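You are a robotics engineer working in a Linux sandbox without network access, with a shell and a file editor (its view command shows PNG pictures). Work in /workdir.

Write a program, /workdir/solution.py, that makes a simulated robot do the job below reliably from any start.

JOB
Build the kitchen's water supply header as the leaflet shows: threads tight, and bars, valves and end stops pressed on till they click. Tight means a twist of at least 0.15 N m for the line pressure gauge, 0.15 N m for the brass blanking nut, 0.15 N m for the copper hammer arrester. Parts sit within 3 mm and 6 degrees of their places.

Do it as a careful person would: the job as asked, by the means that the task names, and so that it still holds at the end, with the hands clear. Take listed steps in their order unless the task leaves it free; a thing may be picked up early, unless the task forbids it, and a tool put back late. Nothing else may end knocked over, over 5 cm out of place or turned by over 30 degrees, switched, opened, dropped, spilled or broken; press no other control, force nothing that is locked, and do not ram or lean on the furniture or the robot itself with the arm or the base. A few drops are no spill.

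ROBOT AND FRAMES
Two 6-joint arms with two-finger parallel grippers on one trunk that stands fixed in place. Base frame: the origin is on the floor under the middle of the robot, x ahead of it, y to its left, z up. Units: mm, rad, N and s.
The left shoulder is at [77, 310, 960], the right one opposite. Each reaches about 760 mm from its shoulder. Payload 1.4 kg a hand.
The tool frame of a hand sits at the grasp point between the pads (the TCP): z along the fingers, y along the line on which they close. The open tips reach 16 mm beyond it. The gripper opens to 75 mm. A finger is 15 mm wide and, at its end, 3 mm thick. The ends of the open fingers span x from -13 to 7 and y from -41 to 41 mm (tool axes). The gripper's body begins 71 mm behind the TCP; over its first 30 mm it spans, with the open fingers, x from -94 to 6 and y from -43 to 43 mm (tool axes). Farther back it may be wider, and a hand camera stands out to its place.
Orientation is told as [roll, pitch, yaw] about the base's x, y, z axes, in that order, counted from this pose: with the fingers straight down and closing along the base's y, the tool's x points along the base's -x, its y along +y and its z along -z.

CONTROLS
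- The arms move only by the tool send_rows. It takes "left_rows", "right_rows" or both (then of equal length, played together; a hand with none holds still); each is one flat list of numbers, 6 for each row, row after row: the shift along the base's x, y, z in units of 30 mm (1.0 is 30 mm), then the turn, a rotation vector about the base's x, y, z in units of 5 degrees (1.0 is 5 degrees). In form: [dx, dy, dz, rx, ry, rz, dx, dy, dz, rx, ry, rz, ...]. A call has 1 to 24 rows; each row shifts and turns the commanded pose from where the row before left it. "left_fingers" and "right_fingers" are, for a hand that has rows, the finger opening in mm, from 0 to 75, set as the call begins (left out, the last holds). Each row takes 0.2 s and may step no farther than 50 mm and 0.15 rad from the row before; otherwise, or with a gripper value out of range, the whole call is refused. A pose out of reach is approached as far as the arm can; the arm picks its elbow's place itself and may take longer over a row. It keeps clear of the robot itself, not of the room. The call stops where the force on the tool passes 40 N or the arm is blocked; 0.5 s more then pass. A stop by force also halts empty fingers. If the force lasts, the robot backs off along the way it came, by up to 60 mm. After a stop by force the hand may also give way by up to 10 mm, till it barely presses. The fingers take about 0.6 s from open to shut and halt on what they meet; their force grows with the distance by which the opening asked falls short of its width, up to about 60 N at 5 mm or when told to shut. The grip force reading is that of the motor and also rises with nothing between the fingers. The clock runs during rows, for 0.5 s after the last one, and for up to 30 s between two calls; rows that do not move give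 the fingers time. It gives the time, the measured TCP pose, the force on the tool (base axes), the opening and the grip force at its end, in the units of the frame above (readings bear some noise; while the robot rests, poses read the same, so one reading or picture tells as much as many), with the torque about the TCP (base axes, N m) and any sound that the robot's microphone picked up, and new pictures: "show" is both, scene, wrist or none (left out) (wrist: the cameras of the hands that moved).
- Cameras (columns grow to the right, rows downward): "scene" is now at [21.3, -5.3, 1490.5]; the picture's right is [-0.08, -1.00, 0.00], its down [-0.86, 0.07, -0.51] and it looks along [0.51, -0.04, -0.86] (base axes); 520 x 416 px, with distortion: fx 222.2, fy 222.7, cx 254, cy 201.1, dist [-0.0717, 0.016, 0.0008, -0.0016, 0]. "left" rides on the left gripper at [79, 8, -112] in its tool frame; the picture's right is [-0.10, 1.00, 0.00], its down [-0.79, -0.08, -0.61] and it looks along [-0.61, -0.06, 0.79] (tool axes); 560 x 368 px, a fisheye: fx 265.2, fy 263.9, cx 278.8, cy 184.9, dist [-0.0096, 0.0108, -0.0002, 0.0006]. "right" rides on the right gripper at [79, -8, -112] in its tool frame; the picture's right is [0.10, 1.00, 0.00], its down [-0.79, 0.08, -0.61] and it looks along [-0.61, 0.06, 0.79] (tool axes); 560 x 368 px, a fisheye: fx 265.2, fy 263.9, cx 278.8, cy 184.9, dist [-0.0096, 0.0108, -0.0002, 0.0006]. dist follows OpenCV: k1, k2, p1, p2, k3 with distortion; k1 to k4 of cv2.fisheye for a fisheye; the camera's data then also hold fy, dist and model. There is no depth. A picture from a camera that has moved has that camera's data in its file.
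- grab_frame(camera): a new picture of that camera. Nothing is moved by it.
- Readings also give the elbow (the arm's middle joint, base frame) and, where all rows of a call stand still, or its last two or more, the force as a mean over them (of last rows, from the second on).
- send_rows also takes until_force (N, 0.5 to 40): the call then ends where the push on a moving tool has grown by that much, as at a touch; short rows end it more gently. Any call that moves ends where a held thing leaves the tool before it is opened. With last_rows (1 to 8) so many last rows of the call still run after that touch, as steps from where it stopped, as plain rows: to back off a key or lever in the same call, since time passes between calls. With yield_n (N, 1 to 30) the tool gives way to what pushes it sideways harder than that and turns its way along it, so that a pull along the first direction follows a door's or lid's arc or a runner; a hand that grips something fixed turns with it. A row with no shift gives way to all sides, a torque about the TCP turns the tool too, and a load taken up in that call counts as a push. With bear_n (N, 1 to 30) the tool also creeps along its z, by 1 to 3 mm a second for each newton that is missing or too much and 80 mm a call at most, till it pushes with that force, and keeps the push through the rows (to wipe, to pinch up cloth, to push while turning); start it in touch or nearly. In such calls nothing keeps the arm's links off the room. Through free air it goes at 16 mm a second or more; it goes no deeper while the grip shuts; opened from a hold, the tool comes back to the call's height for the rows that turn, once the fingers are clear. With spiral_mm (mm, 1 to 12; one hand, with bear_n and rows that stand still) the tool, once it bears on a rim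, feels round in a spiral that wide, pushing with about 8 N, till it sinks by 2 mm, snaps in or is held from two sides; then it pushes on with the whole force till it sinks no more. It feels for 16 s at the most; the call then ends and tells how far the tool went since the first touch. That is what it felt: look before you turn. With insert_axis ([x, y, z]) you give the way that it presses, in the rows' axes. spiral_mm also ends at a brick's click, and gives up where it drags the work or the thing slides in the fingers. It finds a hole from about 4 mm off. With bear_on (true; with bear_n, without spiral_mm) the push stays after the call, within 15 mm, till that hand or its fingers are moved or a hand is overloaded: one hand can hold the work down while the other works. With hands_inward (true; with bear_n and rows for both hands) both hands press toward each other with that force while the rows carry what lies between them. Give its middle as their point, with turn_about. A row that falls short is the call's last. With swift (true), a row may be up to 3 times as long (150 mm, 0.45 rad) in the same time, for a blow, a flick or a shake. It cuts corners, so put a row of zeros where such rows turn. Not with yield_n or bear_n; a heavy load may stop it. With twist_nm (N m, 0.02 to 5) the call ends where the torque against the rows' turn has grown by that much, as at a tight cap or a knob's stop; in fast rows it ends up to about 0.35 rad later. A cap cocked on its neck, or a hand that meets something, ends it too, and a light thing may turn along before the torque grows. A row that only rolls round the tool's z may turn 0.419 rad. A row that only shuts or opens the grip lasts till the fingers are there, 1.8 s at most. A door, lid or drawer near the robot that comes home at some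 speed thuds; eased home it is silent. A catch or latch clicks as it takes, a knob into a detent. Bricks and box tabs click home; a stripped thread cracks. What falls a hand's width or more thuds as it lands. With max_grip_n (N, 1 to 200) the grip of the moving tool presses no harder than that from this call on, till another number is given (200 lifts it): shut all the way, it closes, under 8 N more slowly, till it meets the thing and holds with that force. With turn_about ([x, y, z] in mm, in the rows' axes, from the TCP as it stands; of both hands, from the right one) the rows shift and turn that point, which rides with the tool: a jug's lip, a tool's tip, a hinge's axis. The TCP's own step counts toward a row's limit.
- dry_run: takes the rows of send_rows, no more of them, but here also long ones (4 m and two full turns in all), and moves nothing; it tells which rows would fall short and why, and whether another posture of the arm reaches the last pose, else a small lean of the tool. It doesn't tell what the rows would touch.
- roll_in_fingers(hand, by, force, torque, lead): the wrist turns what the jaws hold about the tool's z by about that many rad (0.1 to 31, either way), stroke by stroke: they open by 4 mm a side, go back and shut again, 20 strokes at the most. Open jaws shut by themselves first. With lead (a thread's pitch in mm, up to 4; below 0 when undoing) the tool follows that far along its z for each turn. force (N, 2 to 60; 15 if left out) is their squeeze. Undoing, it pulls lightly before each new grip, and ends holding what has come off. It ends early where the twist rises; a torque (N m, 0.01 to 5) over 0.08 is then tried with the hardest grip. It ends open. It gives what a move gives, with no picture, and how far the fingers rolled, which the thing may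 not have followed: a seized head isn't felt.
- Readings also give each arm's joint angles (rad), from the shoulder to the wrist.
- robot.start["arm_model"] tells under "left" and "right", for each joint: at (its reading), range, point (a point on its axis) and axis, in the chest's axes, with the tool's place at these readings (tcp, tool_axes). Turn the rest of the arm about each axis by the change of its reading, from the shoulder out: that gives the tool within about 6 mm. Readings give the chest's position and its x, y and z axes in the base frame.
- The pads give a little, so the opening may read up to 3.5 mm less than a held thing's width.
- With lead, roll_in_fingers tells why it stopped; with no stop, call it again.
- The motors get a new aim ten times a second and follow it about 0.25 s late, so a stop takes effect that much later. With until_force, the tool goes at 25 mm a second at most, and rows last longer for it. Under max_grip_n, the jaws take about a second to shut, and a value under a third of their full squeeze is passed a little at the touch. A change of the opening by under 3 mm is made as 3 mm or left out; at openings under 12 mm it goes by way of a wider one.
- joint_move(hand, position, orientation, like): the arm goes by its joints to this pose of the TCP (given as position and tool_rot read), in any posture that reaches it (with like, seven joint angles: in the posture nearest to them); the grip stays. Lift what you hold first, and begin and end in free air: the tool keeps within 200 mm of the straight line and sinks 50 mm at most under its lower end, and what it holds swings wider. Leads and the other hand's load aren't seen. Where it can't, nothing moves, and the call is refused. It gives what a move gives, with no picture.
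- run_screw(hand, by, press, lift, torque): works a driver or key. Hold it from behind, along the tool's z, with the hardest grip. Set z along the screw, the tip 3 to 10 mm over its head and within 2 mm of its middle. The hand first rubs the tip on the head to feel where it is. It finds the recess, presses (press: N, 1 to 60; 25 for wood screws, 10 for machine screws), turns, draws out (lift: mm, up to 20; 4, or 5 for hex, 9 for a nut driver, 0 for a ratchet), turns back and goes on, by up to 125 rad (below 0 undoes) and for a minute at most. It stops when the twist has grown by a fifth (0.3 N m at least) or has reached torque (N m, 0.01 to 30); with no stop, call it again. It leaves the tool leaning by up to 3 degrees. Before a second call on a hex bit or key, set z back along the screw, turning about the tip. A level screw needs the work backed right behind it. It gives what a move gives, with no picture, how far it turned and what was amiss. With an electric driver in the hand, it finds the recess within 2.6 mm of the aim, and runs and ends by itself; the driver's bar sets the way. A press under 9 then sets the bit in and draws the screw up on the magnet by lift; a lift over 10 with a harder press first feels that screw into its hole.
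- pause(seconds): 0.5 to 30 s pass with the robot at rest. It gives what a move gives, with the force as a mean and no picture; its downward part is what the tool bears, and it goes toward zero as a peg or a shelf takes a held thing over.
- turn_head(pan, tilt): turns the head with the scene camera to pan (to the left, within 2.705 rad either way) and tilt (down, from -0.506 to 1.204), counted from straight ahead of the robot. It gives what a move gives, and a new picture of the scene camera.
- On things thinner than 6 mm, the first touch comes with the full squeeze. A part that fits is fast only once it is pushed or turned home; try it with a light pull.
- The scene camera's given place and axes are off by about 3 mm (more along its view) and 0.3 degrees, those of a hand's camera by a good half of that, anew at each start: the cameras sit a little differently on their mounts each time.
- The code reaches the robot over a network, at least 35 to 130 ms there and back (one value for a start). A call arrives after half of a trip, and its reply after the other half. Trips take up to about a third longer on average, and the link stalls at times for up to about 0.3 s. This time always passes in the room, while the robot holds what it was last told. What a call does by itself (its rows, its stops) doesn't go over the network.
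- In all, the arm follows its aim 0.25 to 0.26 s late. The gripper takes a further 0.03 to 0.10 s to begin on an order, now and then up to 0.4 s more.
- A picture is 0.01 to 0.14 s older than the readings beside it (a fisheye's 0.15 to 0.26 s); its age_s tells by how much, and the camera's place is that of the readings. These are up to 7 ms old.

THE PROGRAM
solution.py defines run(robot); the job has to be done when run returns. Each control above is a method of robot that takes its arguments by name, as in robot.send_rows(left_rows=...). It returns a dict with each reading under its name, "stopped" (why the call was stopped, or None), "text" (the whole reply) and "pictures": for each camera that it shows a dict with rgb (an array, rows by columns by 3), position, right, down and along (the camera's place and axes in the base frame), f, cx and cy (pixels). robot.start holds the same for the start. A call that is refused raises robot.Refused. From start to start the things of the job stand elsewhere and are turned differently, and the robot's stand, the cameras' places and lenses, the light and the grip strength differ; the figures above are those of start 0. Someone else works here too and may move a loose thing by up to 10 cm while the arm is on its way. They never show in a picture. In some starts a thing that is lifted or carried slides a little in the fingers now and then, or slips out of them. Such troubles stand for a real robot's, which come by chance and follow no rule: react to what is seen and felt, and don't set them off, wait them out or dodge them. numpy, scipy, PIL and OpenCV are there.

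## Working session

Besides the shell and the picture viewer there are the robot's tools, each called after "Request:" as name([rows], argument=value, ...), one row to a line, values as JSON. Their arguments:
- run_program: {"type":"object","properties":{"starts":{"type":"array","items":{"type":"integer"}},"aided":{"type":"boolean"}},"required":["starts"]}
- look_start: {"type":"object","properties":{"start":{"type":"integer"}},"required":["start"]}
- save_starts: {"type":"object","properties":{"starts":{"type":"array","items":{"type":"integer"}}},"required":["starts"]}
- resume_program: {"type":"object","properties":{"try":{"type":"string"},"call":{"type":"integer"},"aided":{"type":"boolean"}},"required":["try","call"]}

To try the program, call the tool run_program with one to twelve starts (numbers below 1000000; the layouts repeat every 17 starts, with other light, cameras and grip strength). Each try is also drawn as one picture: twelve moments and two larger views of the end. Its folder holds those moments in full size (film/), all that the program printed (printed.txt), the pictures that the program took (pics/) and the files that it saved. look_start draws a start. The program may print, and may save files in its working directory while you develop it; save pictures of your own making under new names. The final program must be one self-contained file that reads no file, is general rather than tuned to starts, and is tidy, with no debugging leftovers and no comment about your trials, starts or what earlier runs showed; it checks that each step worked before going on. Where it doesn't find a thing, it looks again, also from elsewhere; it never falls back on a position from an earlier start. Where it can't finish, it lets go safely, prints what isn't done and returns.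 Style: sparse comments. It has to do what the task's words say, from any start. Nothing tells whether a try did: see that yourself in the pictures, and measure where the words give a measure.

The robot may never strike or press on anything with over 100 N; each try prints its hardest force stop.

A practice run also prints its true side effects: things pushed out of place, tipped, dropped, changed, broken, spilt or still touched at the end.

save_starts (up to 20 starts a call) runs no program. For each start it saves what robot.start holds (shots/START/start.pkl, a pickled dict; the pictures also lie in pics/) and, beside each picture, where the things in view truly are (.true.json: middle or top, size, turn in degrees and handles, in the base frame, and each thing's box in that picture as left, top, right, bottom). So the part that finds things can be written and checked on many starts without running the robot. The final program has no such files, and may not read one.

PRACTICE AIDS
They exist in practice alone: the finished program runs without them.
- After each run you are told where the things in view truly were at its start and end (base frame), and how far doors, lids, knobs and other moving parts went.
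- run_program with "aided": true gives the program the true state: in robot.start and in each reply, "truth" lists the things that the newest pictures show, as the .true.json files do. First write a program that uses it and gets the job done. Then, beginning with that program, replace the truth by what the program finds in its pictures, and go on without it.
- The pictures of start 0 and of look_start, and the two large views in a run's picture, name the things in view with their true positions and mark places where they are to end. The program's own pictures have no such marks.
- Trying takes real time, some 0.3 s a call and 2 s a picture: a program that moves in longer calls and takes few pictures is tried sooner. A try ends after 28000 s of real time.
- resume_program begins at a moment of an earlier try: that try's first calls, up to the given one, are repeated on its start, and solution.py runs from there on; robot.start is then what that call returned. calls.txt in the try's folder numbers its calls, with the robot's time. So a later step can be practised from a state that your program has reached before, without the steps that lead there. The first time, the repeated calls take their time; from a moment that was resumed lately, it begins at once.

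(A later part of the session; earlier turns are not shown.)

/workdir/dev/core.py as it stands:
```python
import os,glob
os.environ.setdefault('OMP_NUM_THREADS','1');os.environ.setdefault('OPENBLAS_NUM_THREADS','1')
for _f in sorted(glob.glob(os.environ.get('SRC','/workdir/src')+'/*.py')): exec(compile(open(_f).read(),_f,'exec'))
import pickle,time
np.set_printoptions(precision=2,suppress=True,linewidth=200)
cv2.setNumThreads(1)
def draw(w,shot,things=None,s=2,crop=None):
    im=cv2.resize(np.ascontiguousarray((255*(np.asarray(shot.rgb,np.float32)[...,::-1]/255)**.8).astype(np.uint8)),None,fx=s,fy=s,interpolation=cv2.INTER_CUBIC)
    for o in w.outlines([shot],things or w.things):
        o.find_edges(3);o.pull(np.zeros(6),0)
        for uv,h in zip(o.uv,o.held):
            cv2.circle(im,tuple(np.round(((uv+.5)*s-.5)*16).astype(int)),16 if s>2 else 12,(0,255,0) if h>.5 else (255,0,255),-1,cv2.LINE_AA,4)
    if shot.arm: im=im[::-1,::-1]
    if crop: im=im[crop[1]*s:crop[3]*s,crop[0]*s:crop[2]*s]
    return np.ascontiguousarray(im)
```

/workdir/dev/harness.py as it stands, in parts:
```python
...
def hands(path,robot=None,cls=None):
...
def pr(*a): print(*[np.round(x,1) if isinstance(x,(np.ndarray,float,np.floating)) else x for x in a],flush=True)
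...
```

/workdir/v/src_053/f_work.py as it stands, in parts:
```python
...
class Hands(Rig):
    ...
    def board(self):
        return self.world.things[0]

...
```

View /workdir/v/a.png

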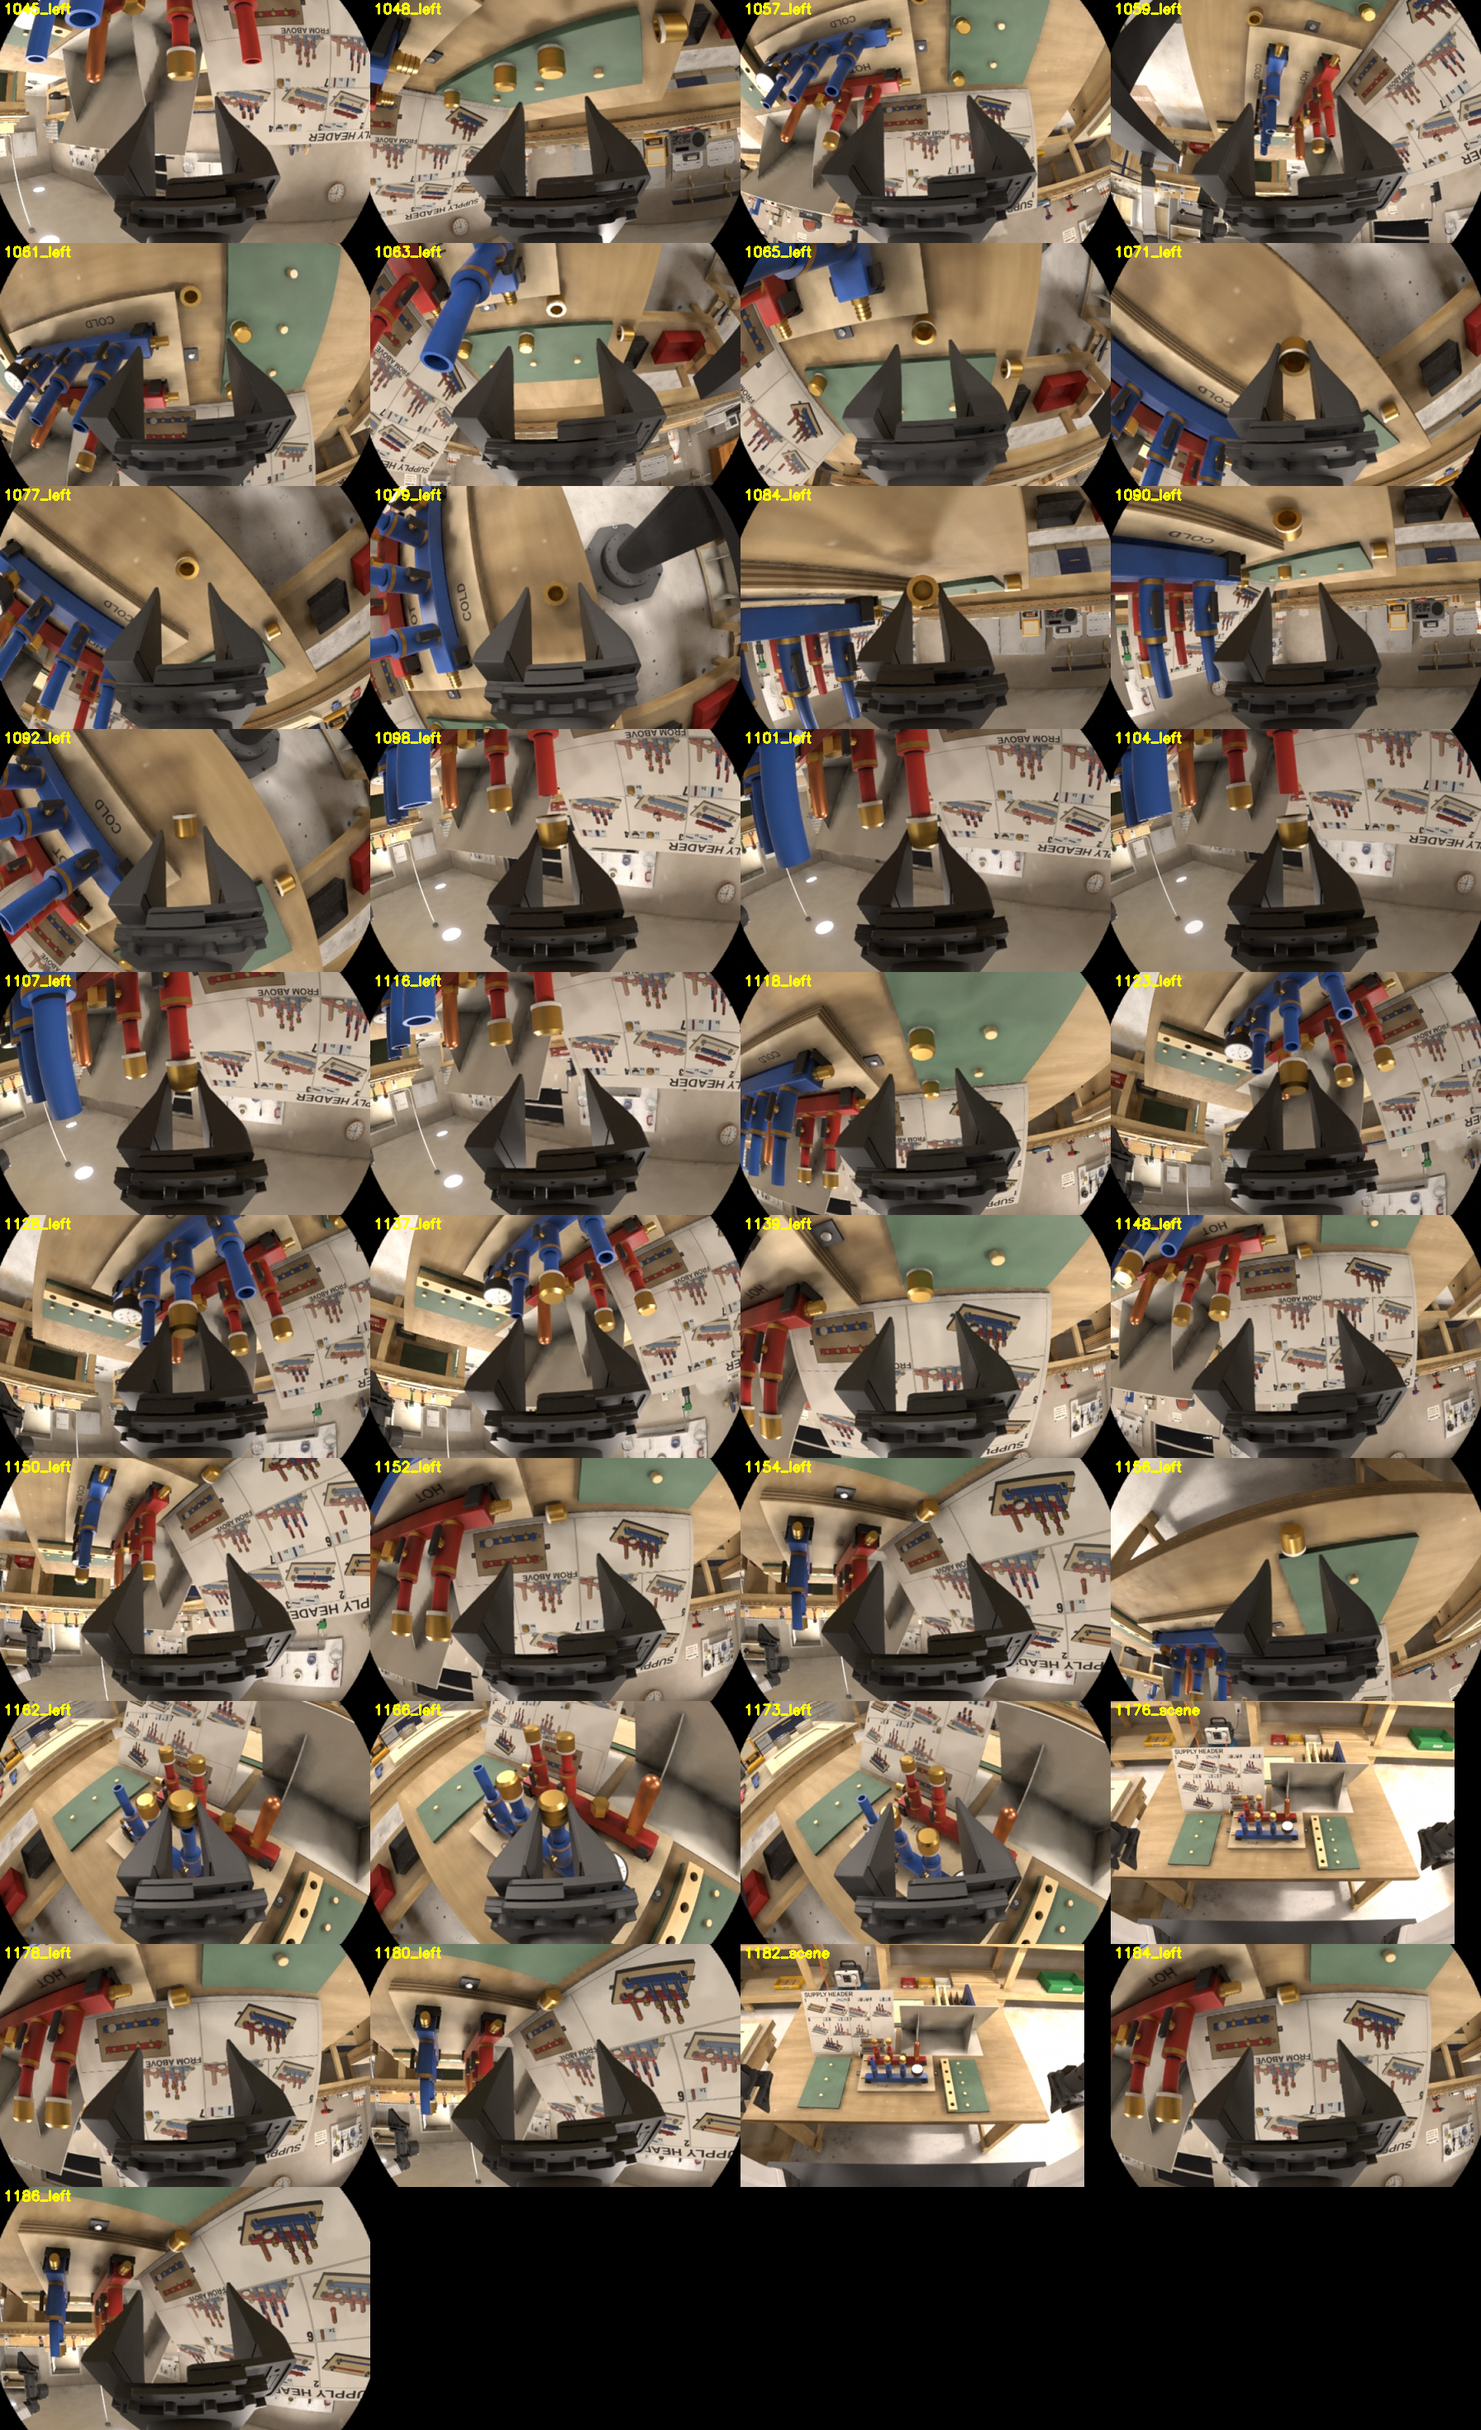

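```bash
cd /workdir && cat src/d_arm.py
```

```text
# ---------------------------------------------------------------- moving

class Trouble(Exception):
    pass


class Stopped(Trouble):
    """The robot ended a move early."""


def blend(A, B, count):
    step = difference(B, A)
    return [nudged(A, step * (i + 1) / count) for i in range(count)]


def subdivide(poses, mm, degrees):
    path = []
    for A, B in zip(poses, poses[1:]):
        step = difference(B, A)
        path += blend(A, B, int(max(norm(step[:3]) / mm, norm(step[3:]) / DEG / degrees)) + 1)
    return path


def hand_points(gap, sign):
    """Points on the skin of a hand; those of the fingers come first."""
    points = []
    for z, back, thickness in FINGER_SECTIONS:
        for x, y in itertools.product(np.linspace(7, back, 3 if z > -20 else 4), (0, thickness)):
            points += [[x, gap / 2 + y, z], [x, -gap / 2 - y, z]]
    points += itertools.product((6, -27, -60, -94), (-45, -22, 0, 22, 45), (-71, -101))
    points += itertools.product((-5, -85), (-30, 0, 30), (-140, -180))
    points += [[x, 8 * sign, -128] for x in (15, 30, 45, 60)]
    points += [[84, 8 * sign, -118] + 18 * unit(way) for way in itertools.product((-1, 0, 1), repeat=3) if any(way)]
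    return np.array(points, float)


FINGER_SECTIONS = ((16, -4, 3), (10, -9, 4.5), (3, -15, 6), (-5, -23, 8), (-15, -33, 10.5), (-27, -45, 14),
                   (-40, -64, 19), (-50, -94, 23.5), (-68, -94, 24))
FINGER_POINTS = 124
UNDERSIDE = np.vstack([RING * 36 - EZ * 31, RING[::3] * 19 - EZ * 40, -EZ * 42])
WEIGHTS = dict(bar=3.3, nut=0.5, gauge=0.8, arrester=1.0, valve=0.4, pipe=0.1, stop=0.3)


class Relief:
    """How high things stand over each spot, from the robot's own body to the leaflet's stands behind the board."""

    CELL, CORNER, SIZE = 2.0, np.array([170.0, -780.0]), (375, 780)
    ROOMS = (0, 2, 4, 6, 10, 16, 24)

    def __init__(self, solids, board):
        x, y = np.indices(self.SIZE) * self.CELL + (self.CORNER - board[:2])[:, None, None]
        heights = (board[2] - 18 + 4 * np.maximum(x - np.where(abs(y) < 455, 112, 210), 0)).astype(np.float32)
        heights[:4] = BODY_HEIGHT
        for corners in sorted(solids, key=lambda c: c[:, 2].max()):
            cells = np.round((corners[:, :2] - self.CORNER)[:, ::-1] / self.CELL).astype(np.int32)
            cv2.fillConvexPoly(heights, cv2.convexHull(cells), float(corners[:, 2].max()))
        discs = [cv2.getStructuringElement(cv2.MORPH_ELLIPSE, (room + 1, room + 1)) for room in self.ROOMS]
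        self.layers = np.stack([cv2.dilate(heights, disc) for disc in discs], -1)

    def over(self, points):
        cells = np.clip(np.round((points[..., :2] - self.CORNER) / self.CELL), 0, np.array(self.SIZE) - 1).astype(int)
        return self.layers[cells[..., 0], cells[..., 1]]

    def hides(self, point, eyes):
        sight = point + (eyes - point)[..., None, :] * np.linspace(0.05, 0.8, 40)[:, None]
        return (self.over(sight)[..., 0] > sight[..., 2]).any(-1)

    def clearance(self, points):
        """The room around each set of points; it only grows on the way up."""
        return np.minimum(points[..., 2:].astype(np.float32) - self.over(points), np.float32(self.ROOMS)).max(-1).min(-1)


class Arm:
    PLAY = np.array([0.11, 0, 0, 0, 0.05, 0]) * DEG
    SAG = np.array([0, 0.045, 0.07, 0.15, 0.15, 0]) * DEG
    STIFFNESS, STRAIN = np.array([80, 80, 80, 10, 10, 10]), 17 * DEG
    FRICTION = np.array([0.13, 0.08, 0.14, 0.21, 0.21, 0.16]) * DEG
    SLACK = np.diag((np.array([0.06, 0.04, 0.04, 0.08, 0.06, 0.1]) * DEG) ** 2)

    def __init__(self, rig, side):
        start, world = rig.robot.start, rig.world
        self.rig, self.side, self.sign = rig, side, 1 if side == "left" else -1
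        self.chain, self.home = Chain(start, side), tool_pose((280, self.sign * 465, 965), 0, 5 * DEG)
        self.given_mount = inverse(self.chain.start_tool) @ camera_pose(start["pictures"][side])
        self.offsets = world.add(Angles(), np.diag((np.array([1, 1, 1, 3, 2, 3]) * DEG) ** 2))
        self.base = world.add(Frame(pose(self.chain.points[0])), spread([6, 5, 3], [0.4, 0.7, 0.3]))
        self.mount = world.add(Frame(self.given_mount), spread(2, 0.2))
        self.q, self.read, self.aim = self.chain.start_q, self.chain.start_tool, self.chain.start_tool
        self.gap, self.play, self.travel = start[side + "_finger_gap"], np.zeros(6), 0.0
        self.force, self.torque, self.unsure, self.barred = np.zeros(3), np.zeros(3), 0.5, []
        self.last = Stance(self, self.bent(self.q), self.gap, world.add(Angles(), self.SLACK))
        self.covers, self.load, self.shut, self.lead, self.wrench = {}, None, False, np.zeros(6), np.zeros(6)

    def cover(self, gap):
        return self.covers.get(round(gap)) or self.covers.setdefault(round(gap), hand_shape(round(gap)))

    def bent(self, q):
        strain = self.chain.solve(self.aim) - q
        strain -= np.clip(strain, -0.4 * DEG, 0.4 * DEG)
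        return q + self.play + self.SAG * (self.chain.gravity(q) - self.STIFFNESS * strain)

    def pass_through(self, q):
        self.play = np.clip(self.play - (q - self.q), -self.PLAY, self.PLAY)
        self.travel += abs(q - self.q).max()
        self.q = q

    def note(self, read):
        self.read = read
        self.pass_through(self.chain.solve(read))

    @property
    def stance(self):
        if self.travel > 0.002 or abs(self.gap - self.last.gap) > 1:
            kept = 0.9 * np.exp(-self.travel / 0.3)
            slack = self.rig.world.add(Angles(kept * self.last.slack.value), (1 - kept ** 2) * self.SLACK,
                                       [(self.last.slack, kept * np.eye(6))])
            self.last, self.travel = Stance(self, self.bent(self.q), self.gap, slack), 0.0
        elif self.travel:
            self.last, self.travel = Stance(self, self.bent(self.q), self.gap, self.last.slack), 0.0
        return self.last

    @property
    def T(self):
        return self.stance.tool()

    def true_joints(self, T):
        return self.chain.solve(pose(self.chain.points[0]) @ inverse(self.base.value) @ T)

    def true_pose(self, q):
        return self.base.value @ pose(-self.chain.points[0]) @ self.chain.forward(q)[0]

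    def ease(self, T):
        """How far, in degrees, the joints stay from their limits and the elbow from being straight."""
        q = self.true_joints(T)
        q[..., 2] = np.minimum(q[..., 2], self.chain.solve(T)[..., 2])
        low = np.maximum(self.chain.low + np.maximum(self.offsets.value, 0), [-9, -9, 0.53, -9, -9, -9])
        high = self.chain.high + np.minimum(self.offsets.value, 0)
        return (np.minimum(q - low, high - q) * [1, 1, 0.7, 1, 1, 1]).min(-1) / DEG

    def torques(self, J, T, wrench):
        """What the motors add to carry the load and to put out a force and twist at the pads."""
        W = lever(T[:3, :3] @ PINCH).T @ (wrench * [1, 1, 1, 1000, 1000, 1000])
        if self.load:
            middle = apply(self.load.frame.value, self.load.shape.middle)
            W = W + lever(T[:3, :3] @ middle)[2] * WEIGHTS[self.load.kind]
        return np.clip(J.T @ W / 1000, -self.STRAIN * self.STIFFNESS, self.STRAIN * self.STIFFNESS)

    def orders(self, path, wrenches):
        """For each true pose: the readings there, the orders that hold it, and the width of friction's band."""
        slack = 0.9 * self.stance.slack.value
        start = previous = self.true_joints(self.T)
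        play, rows = self.play, []
        for T, wrench in zip(path, wrenches):
            if self.ease(T) < -4:
                raise Trouble(f"the {self.side} arm can't reach {np.round(T[:3, 3])}")
            q = self.true_joints(T)
            gravity, motor = self.chain.gravity(q), self.torques(self.chain.forward(q)[1], T, wrench)
            play = np.clip(play - (q - previous), -self.PLAY, self.PLAY)
            read = q - self.offsets.value - self.SAG * (gravity - motor) - play - slack * np.exp(-abs(q - start).max() / 0.3)
            rows.append((read, read + motor / self.STIFFNESS, self.FRICTION + 0.04 * abs(gravity - motor) * DEG * [0, 1, 0.5, 1, 0, 0]))
            previous = q
        return np.swapaxes(rows, 0, 1)

    def send(self, joints, rest=0, fingers=None, **options):
        """Plays these orders for the joints, one a row."""
        aims = [self.aim]
        for q in joints:
            aims += subdivide([aims[-1], self.chain.forward(q)[0]], 49, 8.5)
        steps = [difference(B, A) for A, B in zip(aims, aims[1:])] + [np.zeros(6)] * rest
        if fingers is not None:
            self.shut = fingers == 0
            options[self.side + "_fingers"] = float(np.clip(fingers, 0, 75))
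        for first in range(0, len(steps), 24):
            rows = np.array(steps[first:first + 24]) / np.r_[[30] * 3, [5 * DEG] * 3]
            reply = self.rig.call("send_rows", **{self.side + "_rows": rows.ravel().tolist()}, **options)
            self.aim = aims[min(first + 24, len(aims) - 1)]
            if reply["stopped"]:
                self.aim, self.unsure, self.wrench = self.read, 5.0, np.zeros(6)
                raise Stopped(reply["stopped"])

    def play_path(self, path, wrenches=None, free=False, **options):
        """Takes the tool through these true poses, one a row. In free air, the miss corrects later orders."""
        wrenches = np.zeros((len(path), 6)) if wrenches is None else wrenches
        reads, holds, bands = self.orders(path, wrenches)
        lead, joints = self.lead, []
        for read, before, hold, band in zip(reads, [self.q, *reads], holds, bands):
            lead = np.clip(lead + (read - before) / (0.1 * DEG), -1, 1)
            joints.append(hold + lead * band)
        self.unsure = min(self.unsure + 0.05 + abs(reads[-1] - self.q).max(), max(self.unsure, 0.7))
        for q in reads[:-1]:
            self.pass_through(q)
        self.lead, self.wrench = lead, wrenches[-1]
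        self.send(joints, **options)
        if free:
            self.unsure /= 1 + self.unsure
            self.aim = self.chain.forward(self.chain.solve(self.aim) - self.unsure * (reads[-1] - self.q))[0]

    def follow(self, poses, mm=40, degrees=7, **options):
        self.play_path(subdivide([self.T, *poses], mm, degrees), **options)

    def skin(self, gap=None):
        points = hand_points(self.gap if gap is None else gap, self.sign)
        return np.vstack([points, apply(self.load.frame.value, self.load.shape.skin)]) if self.load else points

    def room(self, T, relief, skin):
        """The room around the hand's skin, the wrist's motors and the forearm, at each of these poses."""
        _, J, joints = self.chain.forward(self.true_joints(T))
        elbow, wrist, neck = np.moveaxis(apply(self.base.value, joints[..., 2:5, :] - self.chain.points[0]), -2, 0)
        centres = neck + 22 * J[..., 3:, 4] * self.chain.axes[4, 0], neck, wrist, 0.7 * wrist + 0.3 * elbow
        return relief.clearance(np.concatenate([carried(T, skin)] + [c[..., None, :] + UNDERSIDE for c in centres], -2))

    def way_out(self, T, relief, skin, least=0):
        """Poses from this one to where all is clear around the tool: straight up, and back where the reach ends."""
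        slants = np.outer((0, 0.4, -0.4, 1, -1, 2, -2, 5, -5), unit(cross(EZ, T[:3, 1])))
        path, room, ease = [T], self.room(T, relief, skin), self.ease(T)
        while len(path) < 16:
            high = self.load or apply(path[-1], skin)[:, 2].min() > BENCH_HEIGHT + 60
            if high and room >= 16 and len(path) > least:
                break
            poses = np.array([shifted(path[-1], 9 * way) for way in unit(EZ + slants)])
            rooms, eases = self.room(poses, relief, skin), self.ease(poses)
            able = np.flatnonzero((eases >= min(ease, 0)) & (rooms >= min(room, 6) - 0.5))
            if not len(able):
                break
            path, room, ease = path + [poses[able[0]]], rooms[able[0]], eases[able[0]]
        return path

    def swing(self, A, B, relief, skin):
        """A path by the joints that passes over everything; a load is carried low, lest it fall far."""
        a, b = self.true_joints(A), self.true_joints(B)
        middle = np.r_[(a[0] + b[0]) / 2, self.true_joints(self.home)[1:5], (a[5] + b[5]) / 2]
        lifts = np.arange(-15 if self.load else 0, 28)
        at_ends = self.room(np.array([A, B]), relief, skin).min() - 2

        def lifted(q, lift):
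            q = q + lift[..., None] * np.array([0, -1.2, 0, 1.2, 0, 0]) * DEG
            q[..., 3] = np.clip(q[..., 3], min(a[3], b[3], -78 * DEG), max(a[3], b[3], 78 * DEG))
            return self.true_pose(q)

        for needed, corners in itertools.product((15, 5), ([a, b], [a, middle, b])):
            line = np.vstack([np.linspace(p, r, int(norm((r - p) * [70, 60, 50, 30, 25, 25])) + 2) for p, r in zip(corners, corners[1:])])
            blocked = self.room(lifted(line[:, None], lifts), relief, skin) < min(needed, at_ends)
            if not blocked[:, -1].any():
                floor = np.where(blocked, lifts + 1, lifts[0]).max(1)
                floor[[0, -1]], steps = 0, np.arange(len(line))
                lift = (floor - 0.8 * np.maximum(abs(steps[:, None] - steps) - 1, 0)).max(1)
                return subdivide([A, *lifted(line, lift), B], 9, 3)
        raise Trouble(f"the {self.side} arm finds no free way")

    def go(self, goal, relief, fingers=None):
        """Rises clear, swings over, and comes down on the goal."""
        skin = self.skin(self.gap if fingers is None else fingers)
        up, down = self.way_out(self.T, relief, self.skin()), self.way_out(goal, relief, skin)
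        if len(up) > 1:
            self.play_path(up[1:])
        mm, degrees = (22, 6) if self.load else (40, 7.5)
        way, path = self.swing(up[-1], down[-1], relief, skin), up[-1:]
        for T, following in zip(way, way[1:]):
            step = difference(following, path[-1])
            if norm(step[:3]) > mm or norm(step[3:]) > degrees * DEG:
                path.append(T)
        self.play_path(path[1:] + down[-1:] + down[::-1], free=True, fingers=fingers, rest=1)

    def creep(self, T, mm=0.8, tries=4, point=np.zeros(3)):
        """Works against the joints' friction till a point on the tool is where this pose puts it."""
        for attempt in range(tries + 1):
            miss = (apply(T, point) - apply(self.T, point)) * [1, 1, 0.4]
            if norm(miss) < mm * (1 + 0.15 * attempt) and norm(difference(T, self.T)[3:]) < 1.2 * DEG:
                return True
            if attempt < tries:
                self.lead = np.zeros(6)
                self.play_path([T], free=True)
        return False

    def push(self, T, wrench, rows=4, **options):
        wrenches = np.linspace(self.wrench, np.r_[wrench, 0, 0, 0][:6], rows + 1)[1:]
        self.play_path([T] * rows, wrenches, **options)

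    def set_fingers(self, gap, **options):
        self.send([], 1, gap, **options)


class Rig:
    def __init__(self, robot):
        self.robot, self.world, self.clicked = robot, World(), set()
        self.arms = self.left, self.right = Arm(self, "left"), Arm(self, "right")

    def call(self, name, **arguments):
        try:
            reply = getattr(self.robot, name)(**arguments)
        except self.robot.Refused as refusal:
            raise Trouble(f"{name} was refused: {refusal}")
        if any(line.startswith("heard") and ("snap" in line or "click" in line) for line in reply["text"].splitlines()):
            self.clicked |= {arm.load for arm in self.arms}
        for arm in self.arms:
            if arm.side + "_position" in reply:
                turn = Rotation.from_euler("xyz", reply[arm.side + "_tool_rot"]).as_matrix()
                arm.note(pose(reply[arm.side + "_position"], turn @ FINGERS_DOWN))
                arm.gap = reply[arm.side + "_finger_gap"]
                arm.force, arm.torque = (np.array(reply[arm.side + k]) for k in ("_wrist_force", "_ft_torque"))
        return reply

    def shoot(self, arm):
        picture = self.call("grab_frame", camera=arm.side)["pictures"][arm.side]
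        arm.note(camera_pose(picture) @ inverse(arm.given_mount))
        return Shot(picture, arm.mount, arm, {a: a.stance for a in self.arms})

    def overview(self, pan=0.0, tilt=0.95):
        picture = self.call("turn_head", pan=pan, tilt=tilt)["pictures"]["scene"]
        mount = self.world.add(Frame(camera_pose(picture)), spread(3, 0.3))
        return Shot(picture, mount, None, {a: a.stance for a in self.arms})

    def settle(self, shots=()):
        needed = [t.frame for t in self.world.things]
        for arm in self.arms:
            needed += [arm.offsets, arm.base, arm.mount, arm.last.slack]
        for shot in shots:
            needed += [shot.mount] + [stance.slack for stance in shot.stances.values()]
        self.world.settle(needed)

    def relief(self, without=()):
        things = [t for t in self.world.things if not t.holder and t not in without]
        return Relief([apply(t.T, part) for t in things for part in t.shape.parts], self.world.things[0].p)

    def attach(self, thing, mate, T, noise):
        """Takes a thing to lie at this pose, as surely as its mate's pose is known."""
        thing.frame = self.world.add(Frame(T), noise, [(mate.frame, lever(T[:3, 3] - mate.p))])

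    def rehome(self, thing, holder, noise):
        """Lets a thing ride on a hand from now on, or stay where it is."""
        T, slopes = thing.holder.stance.carry(thing.frame) if thing.holder else (thing.T, [(thing.frame, np.eye(6))])
        frame = Frame(T)
        if holder:
            frame.value = inverse(holder.T) @ T
            back = both(holder.T[:3, :3].T)
            slopes += [(u, -J) for u, J in holder.stance.carry(frame)[1] if u is not frame]
            slopes, noise = [(u, back @ J) for u, J in slopes], back @ noise @ back.T
        if thing.holder:
            thing.holder.load = None
        thing.frame, thing.holder = self.world.add(frame, noise, slopes), holder
        if holder:
            holder.load = thing
```

```bash
cd /workdir && cat dev/t37.py && cat dev/harness.py && cat v/stub_full.py && cat dev/mkck2.py && ls dev && cat build.py
```

```text
from harness import *
import sys
run,a,b=sys.argv[1],int(sys.argv[2]),int(sys.argv[3])
f=open('/workdir/runs/'+run+'/calls.pkl','rb')
while True:
    try:n,name,kw,d=pickle.load(f)
    except Exception:break
    if n>b:break
    if n>=a:
        side='left' if 'left_rows' in kw or kw.get('camera')=='left' else 'right'
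        pr(n,name,side,len(kw.get(side+'_rows',[]))//6,kw.get(side+'_fingers'),d.get('time'),*[np.array(d[side+k])*m for k,m in(('_position',1),('_tool_rot',57.3),('_wrist_force',1),('_finger_gap',1),('_finger_force',1)) if side+k in d],notes(d) if name!='grab_frame' else '')
from core import *
import core,io,sys,traceback
SKIP=('taken','stops so far','stopped in','left_','right_','chest','head','time','left joints','right joints','truth')
def notes(r): return [l for l in r['text'].split('\n') if not l.startswith(SKIP)]
class Tap:
    """Logs calls; counts them for checkpoints."""
    def __init__(s,robot,n=0,verbose=False):
        s._r=robot;s.start=robot.start;s.Refused=robot.Refused;s.n=n;s.f=open('calls.pkl','wb');s.verbose=verbose;s.last=None;s.truth=None;s.t=0
        s._log('start',{},robot.start)
    def _log(s,name,kw,r):
        d={k:v for k,v in r.items() if k!='pictures'}
        d['pictures']={c:{**{k:v for k,v in p.items() if k!='rgb'},'png':cv2.imencode('.png',p['rgb'])[1]} for c,p in (r.get('pictures') or {}).items()}
        pickle.dump((s.n,name,kw,d),s.f);s.f.flush()
    def __getattr__(s,name):
        def f(**kw):
            s.n+=1;r=getattr(s._r,name)(**kw);s._log(name,kw,r);s.last=r;s.t=r.get('time',s.t)
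            if r.get('truth'):s.truth=r['truth']
            if s.verbose and name!='grab_frame' and (notes(r) or r['stopped']):print(f'  #{s.n}',r['stopped'] or '',notes(r))
            return r
        return f
def readlog(path):
    out=[];f=open(path+'/calls.pkl','rb')
    while True:
        try:n,name,kw,d=pickle.load(f)
        except Exception:return out
        for p in d['pictures'].values():p['rgb']=cv2.imdecode(p.pop('png'),1)
        out.append((n,name,kw,d))
def save(job,name):
    robot=job.robot;job.robot=None;k=job.known_grasps;job.known_grasps={}
    Shot.__getstate__=lambda s:{**s.__dict__,'blurs':{}}
    pickle.dump((robot.n,job),open(f'ck_{name}.pkl','wb'));job.robot=robot;job.known_grasps=k
    print(f'== checkpoint {name} at call {robot.n} t={robot.t} cpu',round(time.process_time()),flush=True)
def hands(path,robot=None,cls=None):
    n,job=pickle.load(open(path if path.startswith('/') else '/workdir/runs/'+path,'rb'))
    job.robot=Tap(robot,n,True) if robot else None
    job.__class__=Job;job.known_grasps={}
    for k,v in dict(clicked=set(),elusive=set(),unknown_ends={t for t in job.world.things if t.kind=='valve' and not stands(t.T)}).items():job.__dict__.setdefault(k,v)
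    for a in job.arms:a.__dict__.setdefault('shut',False);a.__dict__.setdefault('barred',[])
    for t in {*job.world.things,*job.__dict__.get('parts',())}:
        t.shape=board_shape() if t.kind=='board' else tray_shape(len(t.shape.parts)>4) if t.kind=='tray' else new_thing(t.kind,t.colour).shape
    return job
def pr(*a): print(*[np.round(x,1) if isinstance(x,(np.ndarray,float,np.floating)) else x for x in a],flush=True)
def d6(A,B): return difference(A,B)*[1,1,1,57.3,57.3,57.3]
def named(rig,n,k=0): return [t for t in rig.world.things if t.name==n][k]
def yt(T): return round(heading(cross(T[:3,1],EZ))/DEG),round(np.arctan2(-T[2,0],-T[2,2])/DEG),*([round(np.arcsin(T[2,1])/DEG)] if abs(T[2,1])>.05 else [])
def leg(L,t): pr('LEG',t.name,L.arm.side,L.final,L.cost,'h',apply(L.grasp,PINCH),'from',yt(L.start@L.grasp),'to',yt(L.end@L.grasp),L.end[:3,3],L.end[:3,2])
SPOTS={}
def terr(s,t):
    tr=getattr(s.robot,'truth',None);tr=tr.get('things') if isinstance(tr,dict) else tr
    c=apply(t.T,t.shape.corners);c=(c.min(0)+c.max(0))/2
    C=[x for x in tr or () if t.kind in x['name'] and t.colour in x['name'] and 'centre' in x]
    if not C:return []
    x=min(C,key=lambda x:norm(c-x['centre']))
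    return ['err',c-x['centre'],'tilt',x.get('tilt')] if norm(c-x['centre'])<25 else []
def _shown(s,shot,things):
    cv2.imwrite(f'ov_{s.robot.n:04d}_{shot.arm.side}.jpg',draw(s.world,shot),[cv2.IMWRITE_JPEG_QUALITY,80])
    for t in things:
        pr(f'  #{s.robot.n} look',t.name,'q',SPOTS.get(t),t.p,rotvec(t.T[:3,:3])/DEG,*(['inhand',apply(inverse(t.frame.value),PINCH),yt(inverse(t.frame.value))] if t.holder else []),*terr(s,t))
def _trace(s,tag,t,*a):
    if tag=='save':return save(s,t if isinstance(t,str) else '%02d'%STEPS.index(t))
    if tag=='leg':return leg(a[0],t)
    if tag=='spot':SPOTS[t]=a[0];return
    if tag=='review':return print(t.name,a[0],end='; ')
    pr(f'  #{s.robot.n} t={s.robot.t}',tag,getattr(t,'name',None) or t.side,*[x*[1,1,1,57.3,57.3,57.3] if np.shape(x)==(6,) and tag!='check' else np.ravel(x) if np.ndim(x)>1 else x for x in a])
Hands.trace=_trace;Hands.shown=_shown
def _build(s):
    if not s.parts:s.take_stock();s.trace('save','stock')
    for step in STEPS:
        if step not in s.fitted:s.mount(step);s.trace('save',step)
    s.stand_back()
Job.build=_build
def full(robot,ck=None,then=None,upto=None,most=7,until=2000):
    out=sys.stdout;sys.stdout=open('log.txt','w',buffering=1);t0=time.time()
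    job=hands(ck,robot,Job) if ck else Job(Tap(robot,0,True))
    if upto:
        mount=Job.mount
        def limited(s,step):
            if STEPS.index(step)>upto or os.path.exists('/workdir/HALT'):raise KeyboardInterrupt
            mount(s,step)
        Job.mount=limited
    rec=Job.recover;count=[0]
    def recover(s,e,*a):
        print(f'!! #{s.robot.n} t={s.robot.t}',repr(e));print(f'#{s.robot.n}',str(e)[:90],file=out)
        count[0]+=1
        if os.path.exists('/workdir/HALT') or count[0]>most or s.robot.t>until:raise KeyboardInterrupt
        rec(s,e,*a)
    Job.recover=recover
    try: (then or Job.build)(job)
    except Trouble as e: print('GAVE UP',e,file=out)
    except KeyboardInterrupt: pass
    except Exception: traceback.print_exc(file=sys.stdout);print(traceback.format_exc()[-500:],file=out)
    import resource
    print('DONE',len(job.fitted),'of',len(STEPS),'t',job.robot.t,'cpu',round(time.process_time()),'real',round(time.time()-t0),'MB',resource.getrusage(0).ru_maxrss//1024,file=out)
def freefit(job,a,tag=''):
    w=job.world;shot=job.shoot(a);C0=shot.camera()[0]
    m=w.add(Frame(C0.copy()),spread(8,2));s2=copy.copy(shot);s2.mount,s2.arm=m,None
    near=[t for t in w.things if norm(t.p-a.T[:3,3])<400 and 'bar' not in t.name and not t.holder]
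    S=convincing(w.match([s2],near,(6,3,1.5)))
    vals=[u.value for u in w.unknowns];away=w.away.copy()
    w.accept(S);C=m.value
    for u,v in zip(w.unknowns,vals):u.value=v
    w.sightings=[];w.away=away;w.covariance=None;job.settle()
    pr(tag,job.robot.n,job.robot.t,a.side,a.q/DEG,(a.chain.solve(a.aim)-a.q)/DEG,'q',round(quality(S)*100),d6(C,C0))
class Replay:
    class Refused(Exception):pass
    def __init__(s,run,n=0,hook=None):
        s.f=open(f'/workdir/runs/{run}/calls.pkl','rb');s.n=-1;s.t=0;s.hook=hook;s.truth=None
        while s.n<n:s.n=pickle.load(s.f)[0]
    def __getattr__(s,name):
        def f(**kw):
            if s.hook:s.hook(s.n)
            s.n,nm,k,r=pickle.load(s.f);assert nm==name,(s.n,nm,name);s.t=r.get('time',s.t)
            for p in r['pictures'].values():p['rgb']=cv2.imdecode(p.pop('png'),1)
            s.truth=r.get('truth') or s.truth;return r
        return f
def replay(run,ck,hook=None):
    n,_=pickle.load(open(f'/workdir/runs/{run}/ck_{ck}.pkl','rb'));job=hands(f'{run}/ck_{ck}.pkl');job.robot=Replay(run,n,hook and (lambda n:hook(job,n)))
    Hands.shown=lambda *a:None;Hands.trace=lambda s,tag,*a:None if tag=='save' else _trace(s,tag,*a)
    return job
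def after_loss(job):
    ch=Job.choose
    def first(s,step):
        Job.choose=ch;return s.lost
    Job.choose=first;job.build()
import sys; sys.path.insert(0,'/workdir/dev')
from harness import *
def run(robot): full(robot,most=18,until=2900)
from harness import *
run,ck,N=sys.argv[1],sys.argv[2],int(sys.argv[3])
job=replay(run,ck);Hands.trace=lambda *a:None
rec=Job.recover
def recover(s,e,*a):
    rec(s,e,*a)
    if s.robot.n>=N:
        os.chdir('/workdir/v');save(s,f"{run.split('start')[1]}_{s.robot.n}");sys.exit()
Job.recover=recover
job.build()
__pycache__
ba.py
cam.py
ck_found29.pkl
ck_rev23.pkl
ck_rev26.pkl
ck_rev27.pkl
ck_rev29.pkl
ck_rev31.pkl
core.py
ends.py
ex.py
fit2.py
fitdims.py
harness.py
jl.py
kfit.py
kin.py
mkck.py
mkck2.py
mock.py
replay.py
sfm.py
sh.py
shapes_D_old.txt
sheet.py
t1.py
t10.py
t11.py
t12.py
t13.py
t14.py
t15.py
t16.py
t17.py
t18.py
t19.py
t2.py
t20.py
t21.py
t3.py
t30.py
t31.py
t32.py
t33.py
t34.py
t35.py
t36.py
t37.py
t38.py
t39.py
t4.py
t40.py
t41.py
t42.py
t43.py
t44.py
t45.py
t46.py
t47.py
t48.py
t49.py
t5.py
t50.py
t51.py
t52.py
t53.py
t54.py
t55.py
t56.py
t57.py
t58.py
t59.py
t6.py
t7.py
t70.py
t71.py
t72.py
t73.py
t74.py
t8.py
t9.py
world.py
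import glob,re,sys
HEAD='''"""Builds the water supply header: bars, blanking nut, gauge, valves, arrester, test pipes and end stops.

The outlines of the known parts are fitted to the cameras' pictures. One joint estimate holds the poses of all
things and the errors of both arms, and each look refines it. Every part is looked at before it is taken, in the
fingers, and on its seat.
"""
'''
text='\n\n'.join(open(f).read().rstrip('\n')+'\n' for f in sorted(glob.glob('/workdir/src/*.py')))
text=''.join(l for l in text.splitlines(True) if not re.match(r'\s*self\.(trace|shown)\(',l))
assert 'trace' not in text and 'shown(' not in text
out=sys.argv[1] if len(sys.argv)>1 else '/workdir/solution.py'
open(out,'w').write(HEAD+text);compile(HEAD+text,out,'exec');print(len(text.splitlines()),'lines')
```

```bash
cd /workdir && ls runs/*/ck_18.pkl | tail -n 30 | tr '\n' ' '; cat dev/core.py | head -30; grep -l "raking" dev/t*.py; cat > dev/t80.py <<'EOF'
from harness import *
import glob
for f in sorted(glob.glob('/workdir/runs/0[45]*/ck_18.pkl'))[-24:]:
    job=hands(f);loose=[t for t in job.parts if t not in job.fitted.values()]
    pr(f[14:],job.board.p,[(t.name,np.round(t.p)) for t in loose if t.frame],[np.round(t.p) for t in job.world.things if t.kind=='tray'])
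EOF
cd dev && python3 t80.py; nproc
```

```text
runs/038_start182/ck_18.pkl runs/038_start184/ck_18.pkl runs/039_start173/ck_18.pkl runs/039_start176/ck_18.pkl runs/039_start177/ck_18.pkl runs/039_start178/ck_18.pkl runs/039_start183/ck_18.pkl runs/039_start185/ck_18.pkl runs/044_start186/ck_18.pkl runs/044_start187/ck_18.pkl runs/044_start188/ck_18.pkl runs/044_start191/ck_18.pkl runs/044_start192/ck_18.pkl runs/044_start199/ck_18.pkl runs/044_start201/ck_18.pkl runs/046_start211/ck_18.pkl runs/046_start212/ck_18.pkl runs/046_start214/ck_18.pkl runs/046_start215/ck_18.pkl runs/046_start216/ck_18.pkl runs/046_start218/ck_18.pkl runs/049_start213/ck_18.pkl runs/050_start217/ck_18.pkl runs/050_start225/ck_18.pkl runs/050_start226/ck_18.pkl runs/050_start227/ck_18.pkl runs/050_start230/ck_18.pkl runs/050_start233/ck_18.pkl runs/050_start235/ck_18.pkl runs/050_start244/ck_18.pkl import os,glob
os.environ.setdefault('OMP_NUM_THREADS','1');os.environ.setdefault('OPENBLAS_NUM_THREADS','1')
for _f in sorted(glob.glob(os.environ.get('SRC','/workdir/src')+'/*.py')): exec(compile(open(_f).read(),_f,'exec'))
import pickle,time
np.set_printoptions(precision=2,suppress=True,linewidth=200)
cv2.setNumThreads(1)
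def draw(w,shot,things=None,s=2,crop=None):
    im=cv2.resize(np.ascontiguousarray((255*(np.asarray(shot.rgb,np.float32)[...,::-1]/255)**.8).astype(np.uint8)),None,fx=s,fy=s,interpolation=cv2.INTER_CUBIC)
    for o in w.outlines([shot],things or w.things):
        o.find_edges(3);o.pull(np.zeros(6),0)
        for uv,h in zip(o.uv,o.held):
            cv2.circle(im,tuple(np.round(((uv+.5)*s-.5)*16).astype(int)),16 if s>2 else 12,(0,255,0) if h>.5 else (255,0,255),-1,cv2.LINE_AA,4)
    if shot.arm: im=im[::-1,::-1]
    if crop: im=im[crop[1]*s:crop[3]*s,crop[0]*s:crop[2]*s]
    return np.ascontiguousarray(im)
dev/t55.py
dev/t56.py
dev/t59.py
044_start186/ck_18.pkl [541.1  -2.3 757.3] [('stop', array([371., 231., 749.]))] [array([483., 303., 749.]), array([ 477., -341.,  749.])]
044_start187/ck_18.pkl [540.3  -0.6 757.2] [('stop', array([367., 269., 749.]))] [array([471., 351., 749.]), array([ 480., -295.,  749.])]
044_start188/ck_18.pkl [538.   -1.  757.3] [('stop', array([349., 245., 749.]))] [array([460., 319., 749.]), array([ 474., -300.,  749.])]
044_start191/ck_18.pkl [536.4 -46.5 757.4] [('stop', array([588., 187., 749.]))] [array([475., 259., 749.]), array([ 485., -351.,  749.])]
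044_start192/ck_18.pkl [537.3 100.1 757.2] [('stop', array([609., 335., 749.]))] [array([495., 404., 749.]), array([ 471., -249.,  749.])]
044_start199/ck_18.pkl [585.1  -0.6 757.3] [('stop', array([402., 248., 749.]))] [array([512., 323., 749.]), array([ 515., -289.,  749.])]
044_start201/ck_18.pkl [584.2  49.5 757.5] [('stop', array([387., 310., 752.]))] [array([543., 375., 749.]), array([ 520., -249.,  749.])]
046_start211/ck_18.pkl [587.6  44.1 757.4] [('stop', array([641., 262., 749.]))] [array([526., 330., 749.]), array([ 514., -286.,  749.])]
046_start212/ck_18.pkl [591.8  48.9 757.2] [('stop', array([646., 282., 749.]))] [array([534., 355., 749.]), array([ 527., -255.,  748.])]
046_start214/ck_18.pkl [535.8  48.1 757.2] [('stop', array([587., 275., 749.]))] [array([485., 361., 749.]), array([ 479., -303.,  748.])]
046_start215/ck_18.pkl [585.7  46.1 757.4] [('stop', array([625., 276., 749.]))] [array([513., 349., 749.]), array([ 504., -306.,  749.])]
046_start216/ck_18.pkl [584.3  -1.5 757.3] [('stop', array([402., 248., 749.]))] [array([512., 323., 749.]), array([ 513., -289.,  749.])]
046_start218/ck_18.pkl [584.6  48.7 757.2] [('stop', array([386., 308., 751.]))] [array([542., 373., 749.]), array([ 522., -250.,  749.])]
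049_start213/ck_18.pkl [589.   52.6 757.5] [('stop', array([675., 267., 751.]))] [array([521., 346., 749.]), array([ 516., -269.,  749.])]
050_start217/ck_18.pkl [540.4  47.2 757.3] [('stop', array([612., 278., 749.]))] [array([494., 339., 749.]), array([ 483., -260.,  749.])]
050_start225/ck_18.pkl [542.4 -45.9 757.4] [('stop', array([595., 188., 749.]))] [array([482., 260., 749.]), array([ 490., -350.,  749.])]
050_start226/ck_18.pkl [538.5 101.9 757.2] [('stop', array([609., 337., 749.]))] [array([495., 405., 749.]), array([ 474., -248.,  748.])]
050_start227/ck_18.pkl [587.2  -1.9 757.3] [('stop', array([399., 275., 749.]))] [array([518., 336., 749.]), array([ 516., -330.,  749.])]
050_start230/ck_18.pkl [589.8  50.9 757.2] [('stop', array([676., 265., 751.]))] [array([523., 344., 749.]), array([ 516., -270.,  748.])]
050_start233/ck_18.pkl [589.4  -2.5 757.2] [('stop', array([632., 252., 749.]))] [array([517., 322., 749.]), array([ 518., -290.,  749.])]
050_start235/ck_18.pkl [586.2  52.6 757.2] [('stop', array([387., 312., 752.]))] [array([543., 377., 749.]), array([ 524., -247.,  749.])]
050_start244/ck_18.pkl [584.9   2.1 757.5] [('stop', array([395., 279., 749.]))] [array([514., 339., 749.]), array([ 515., -326.,  749.])]
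2
```

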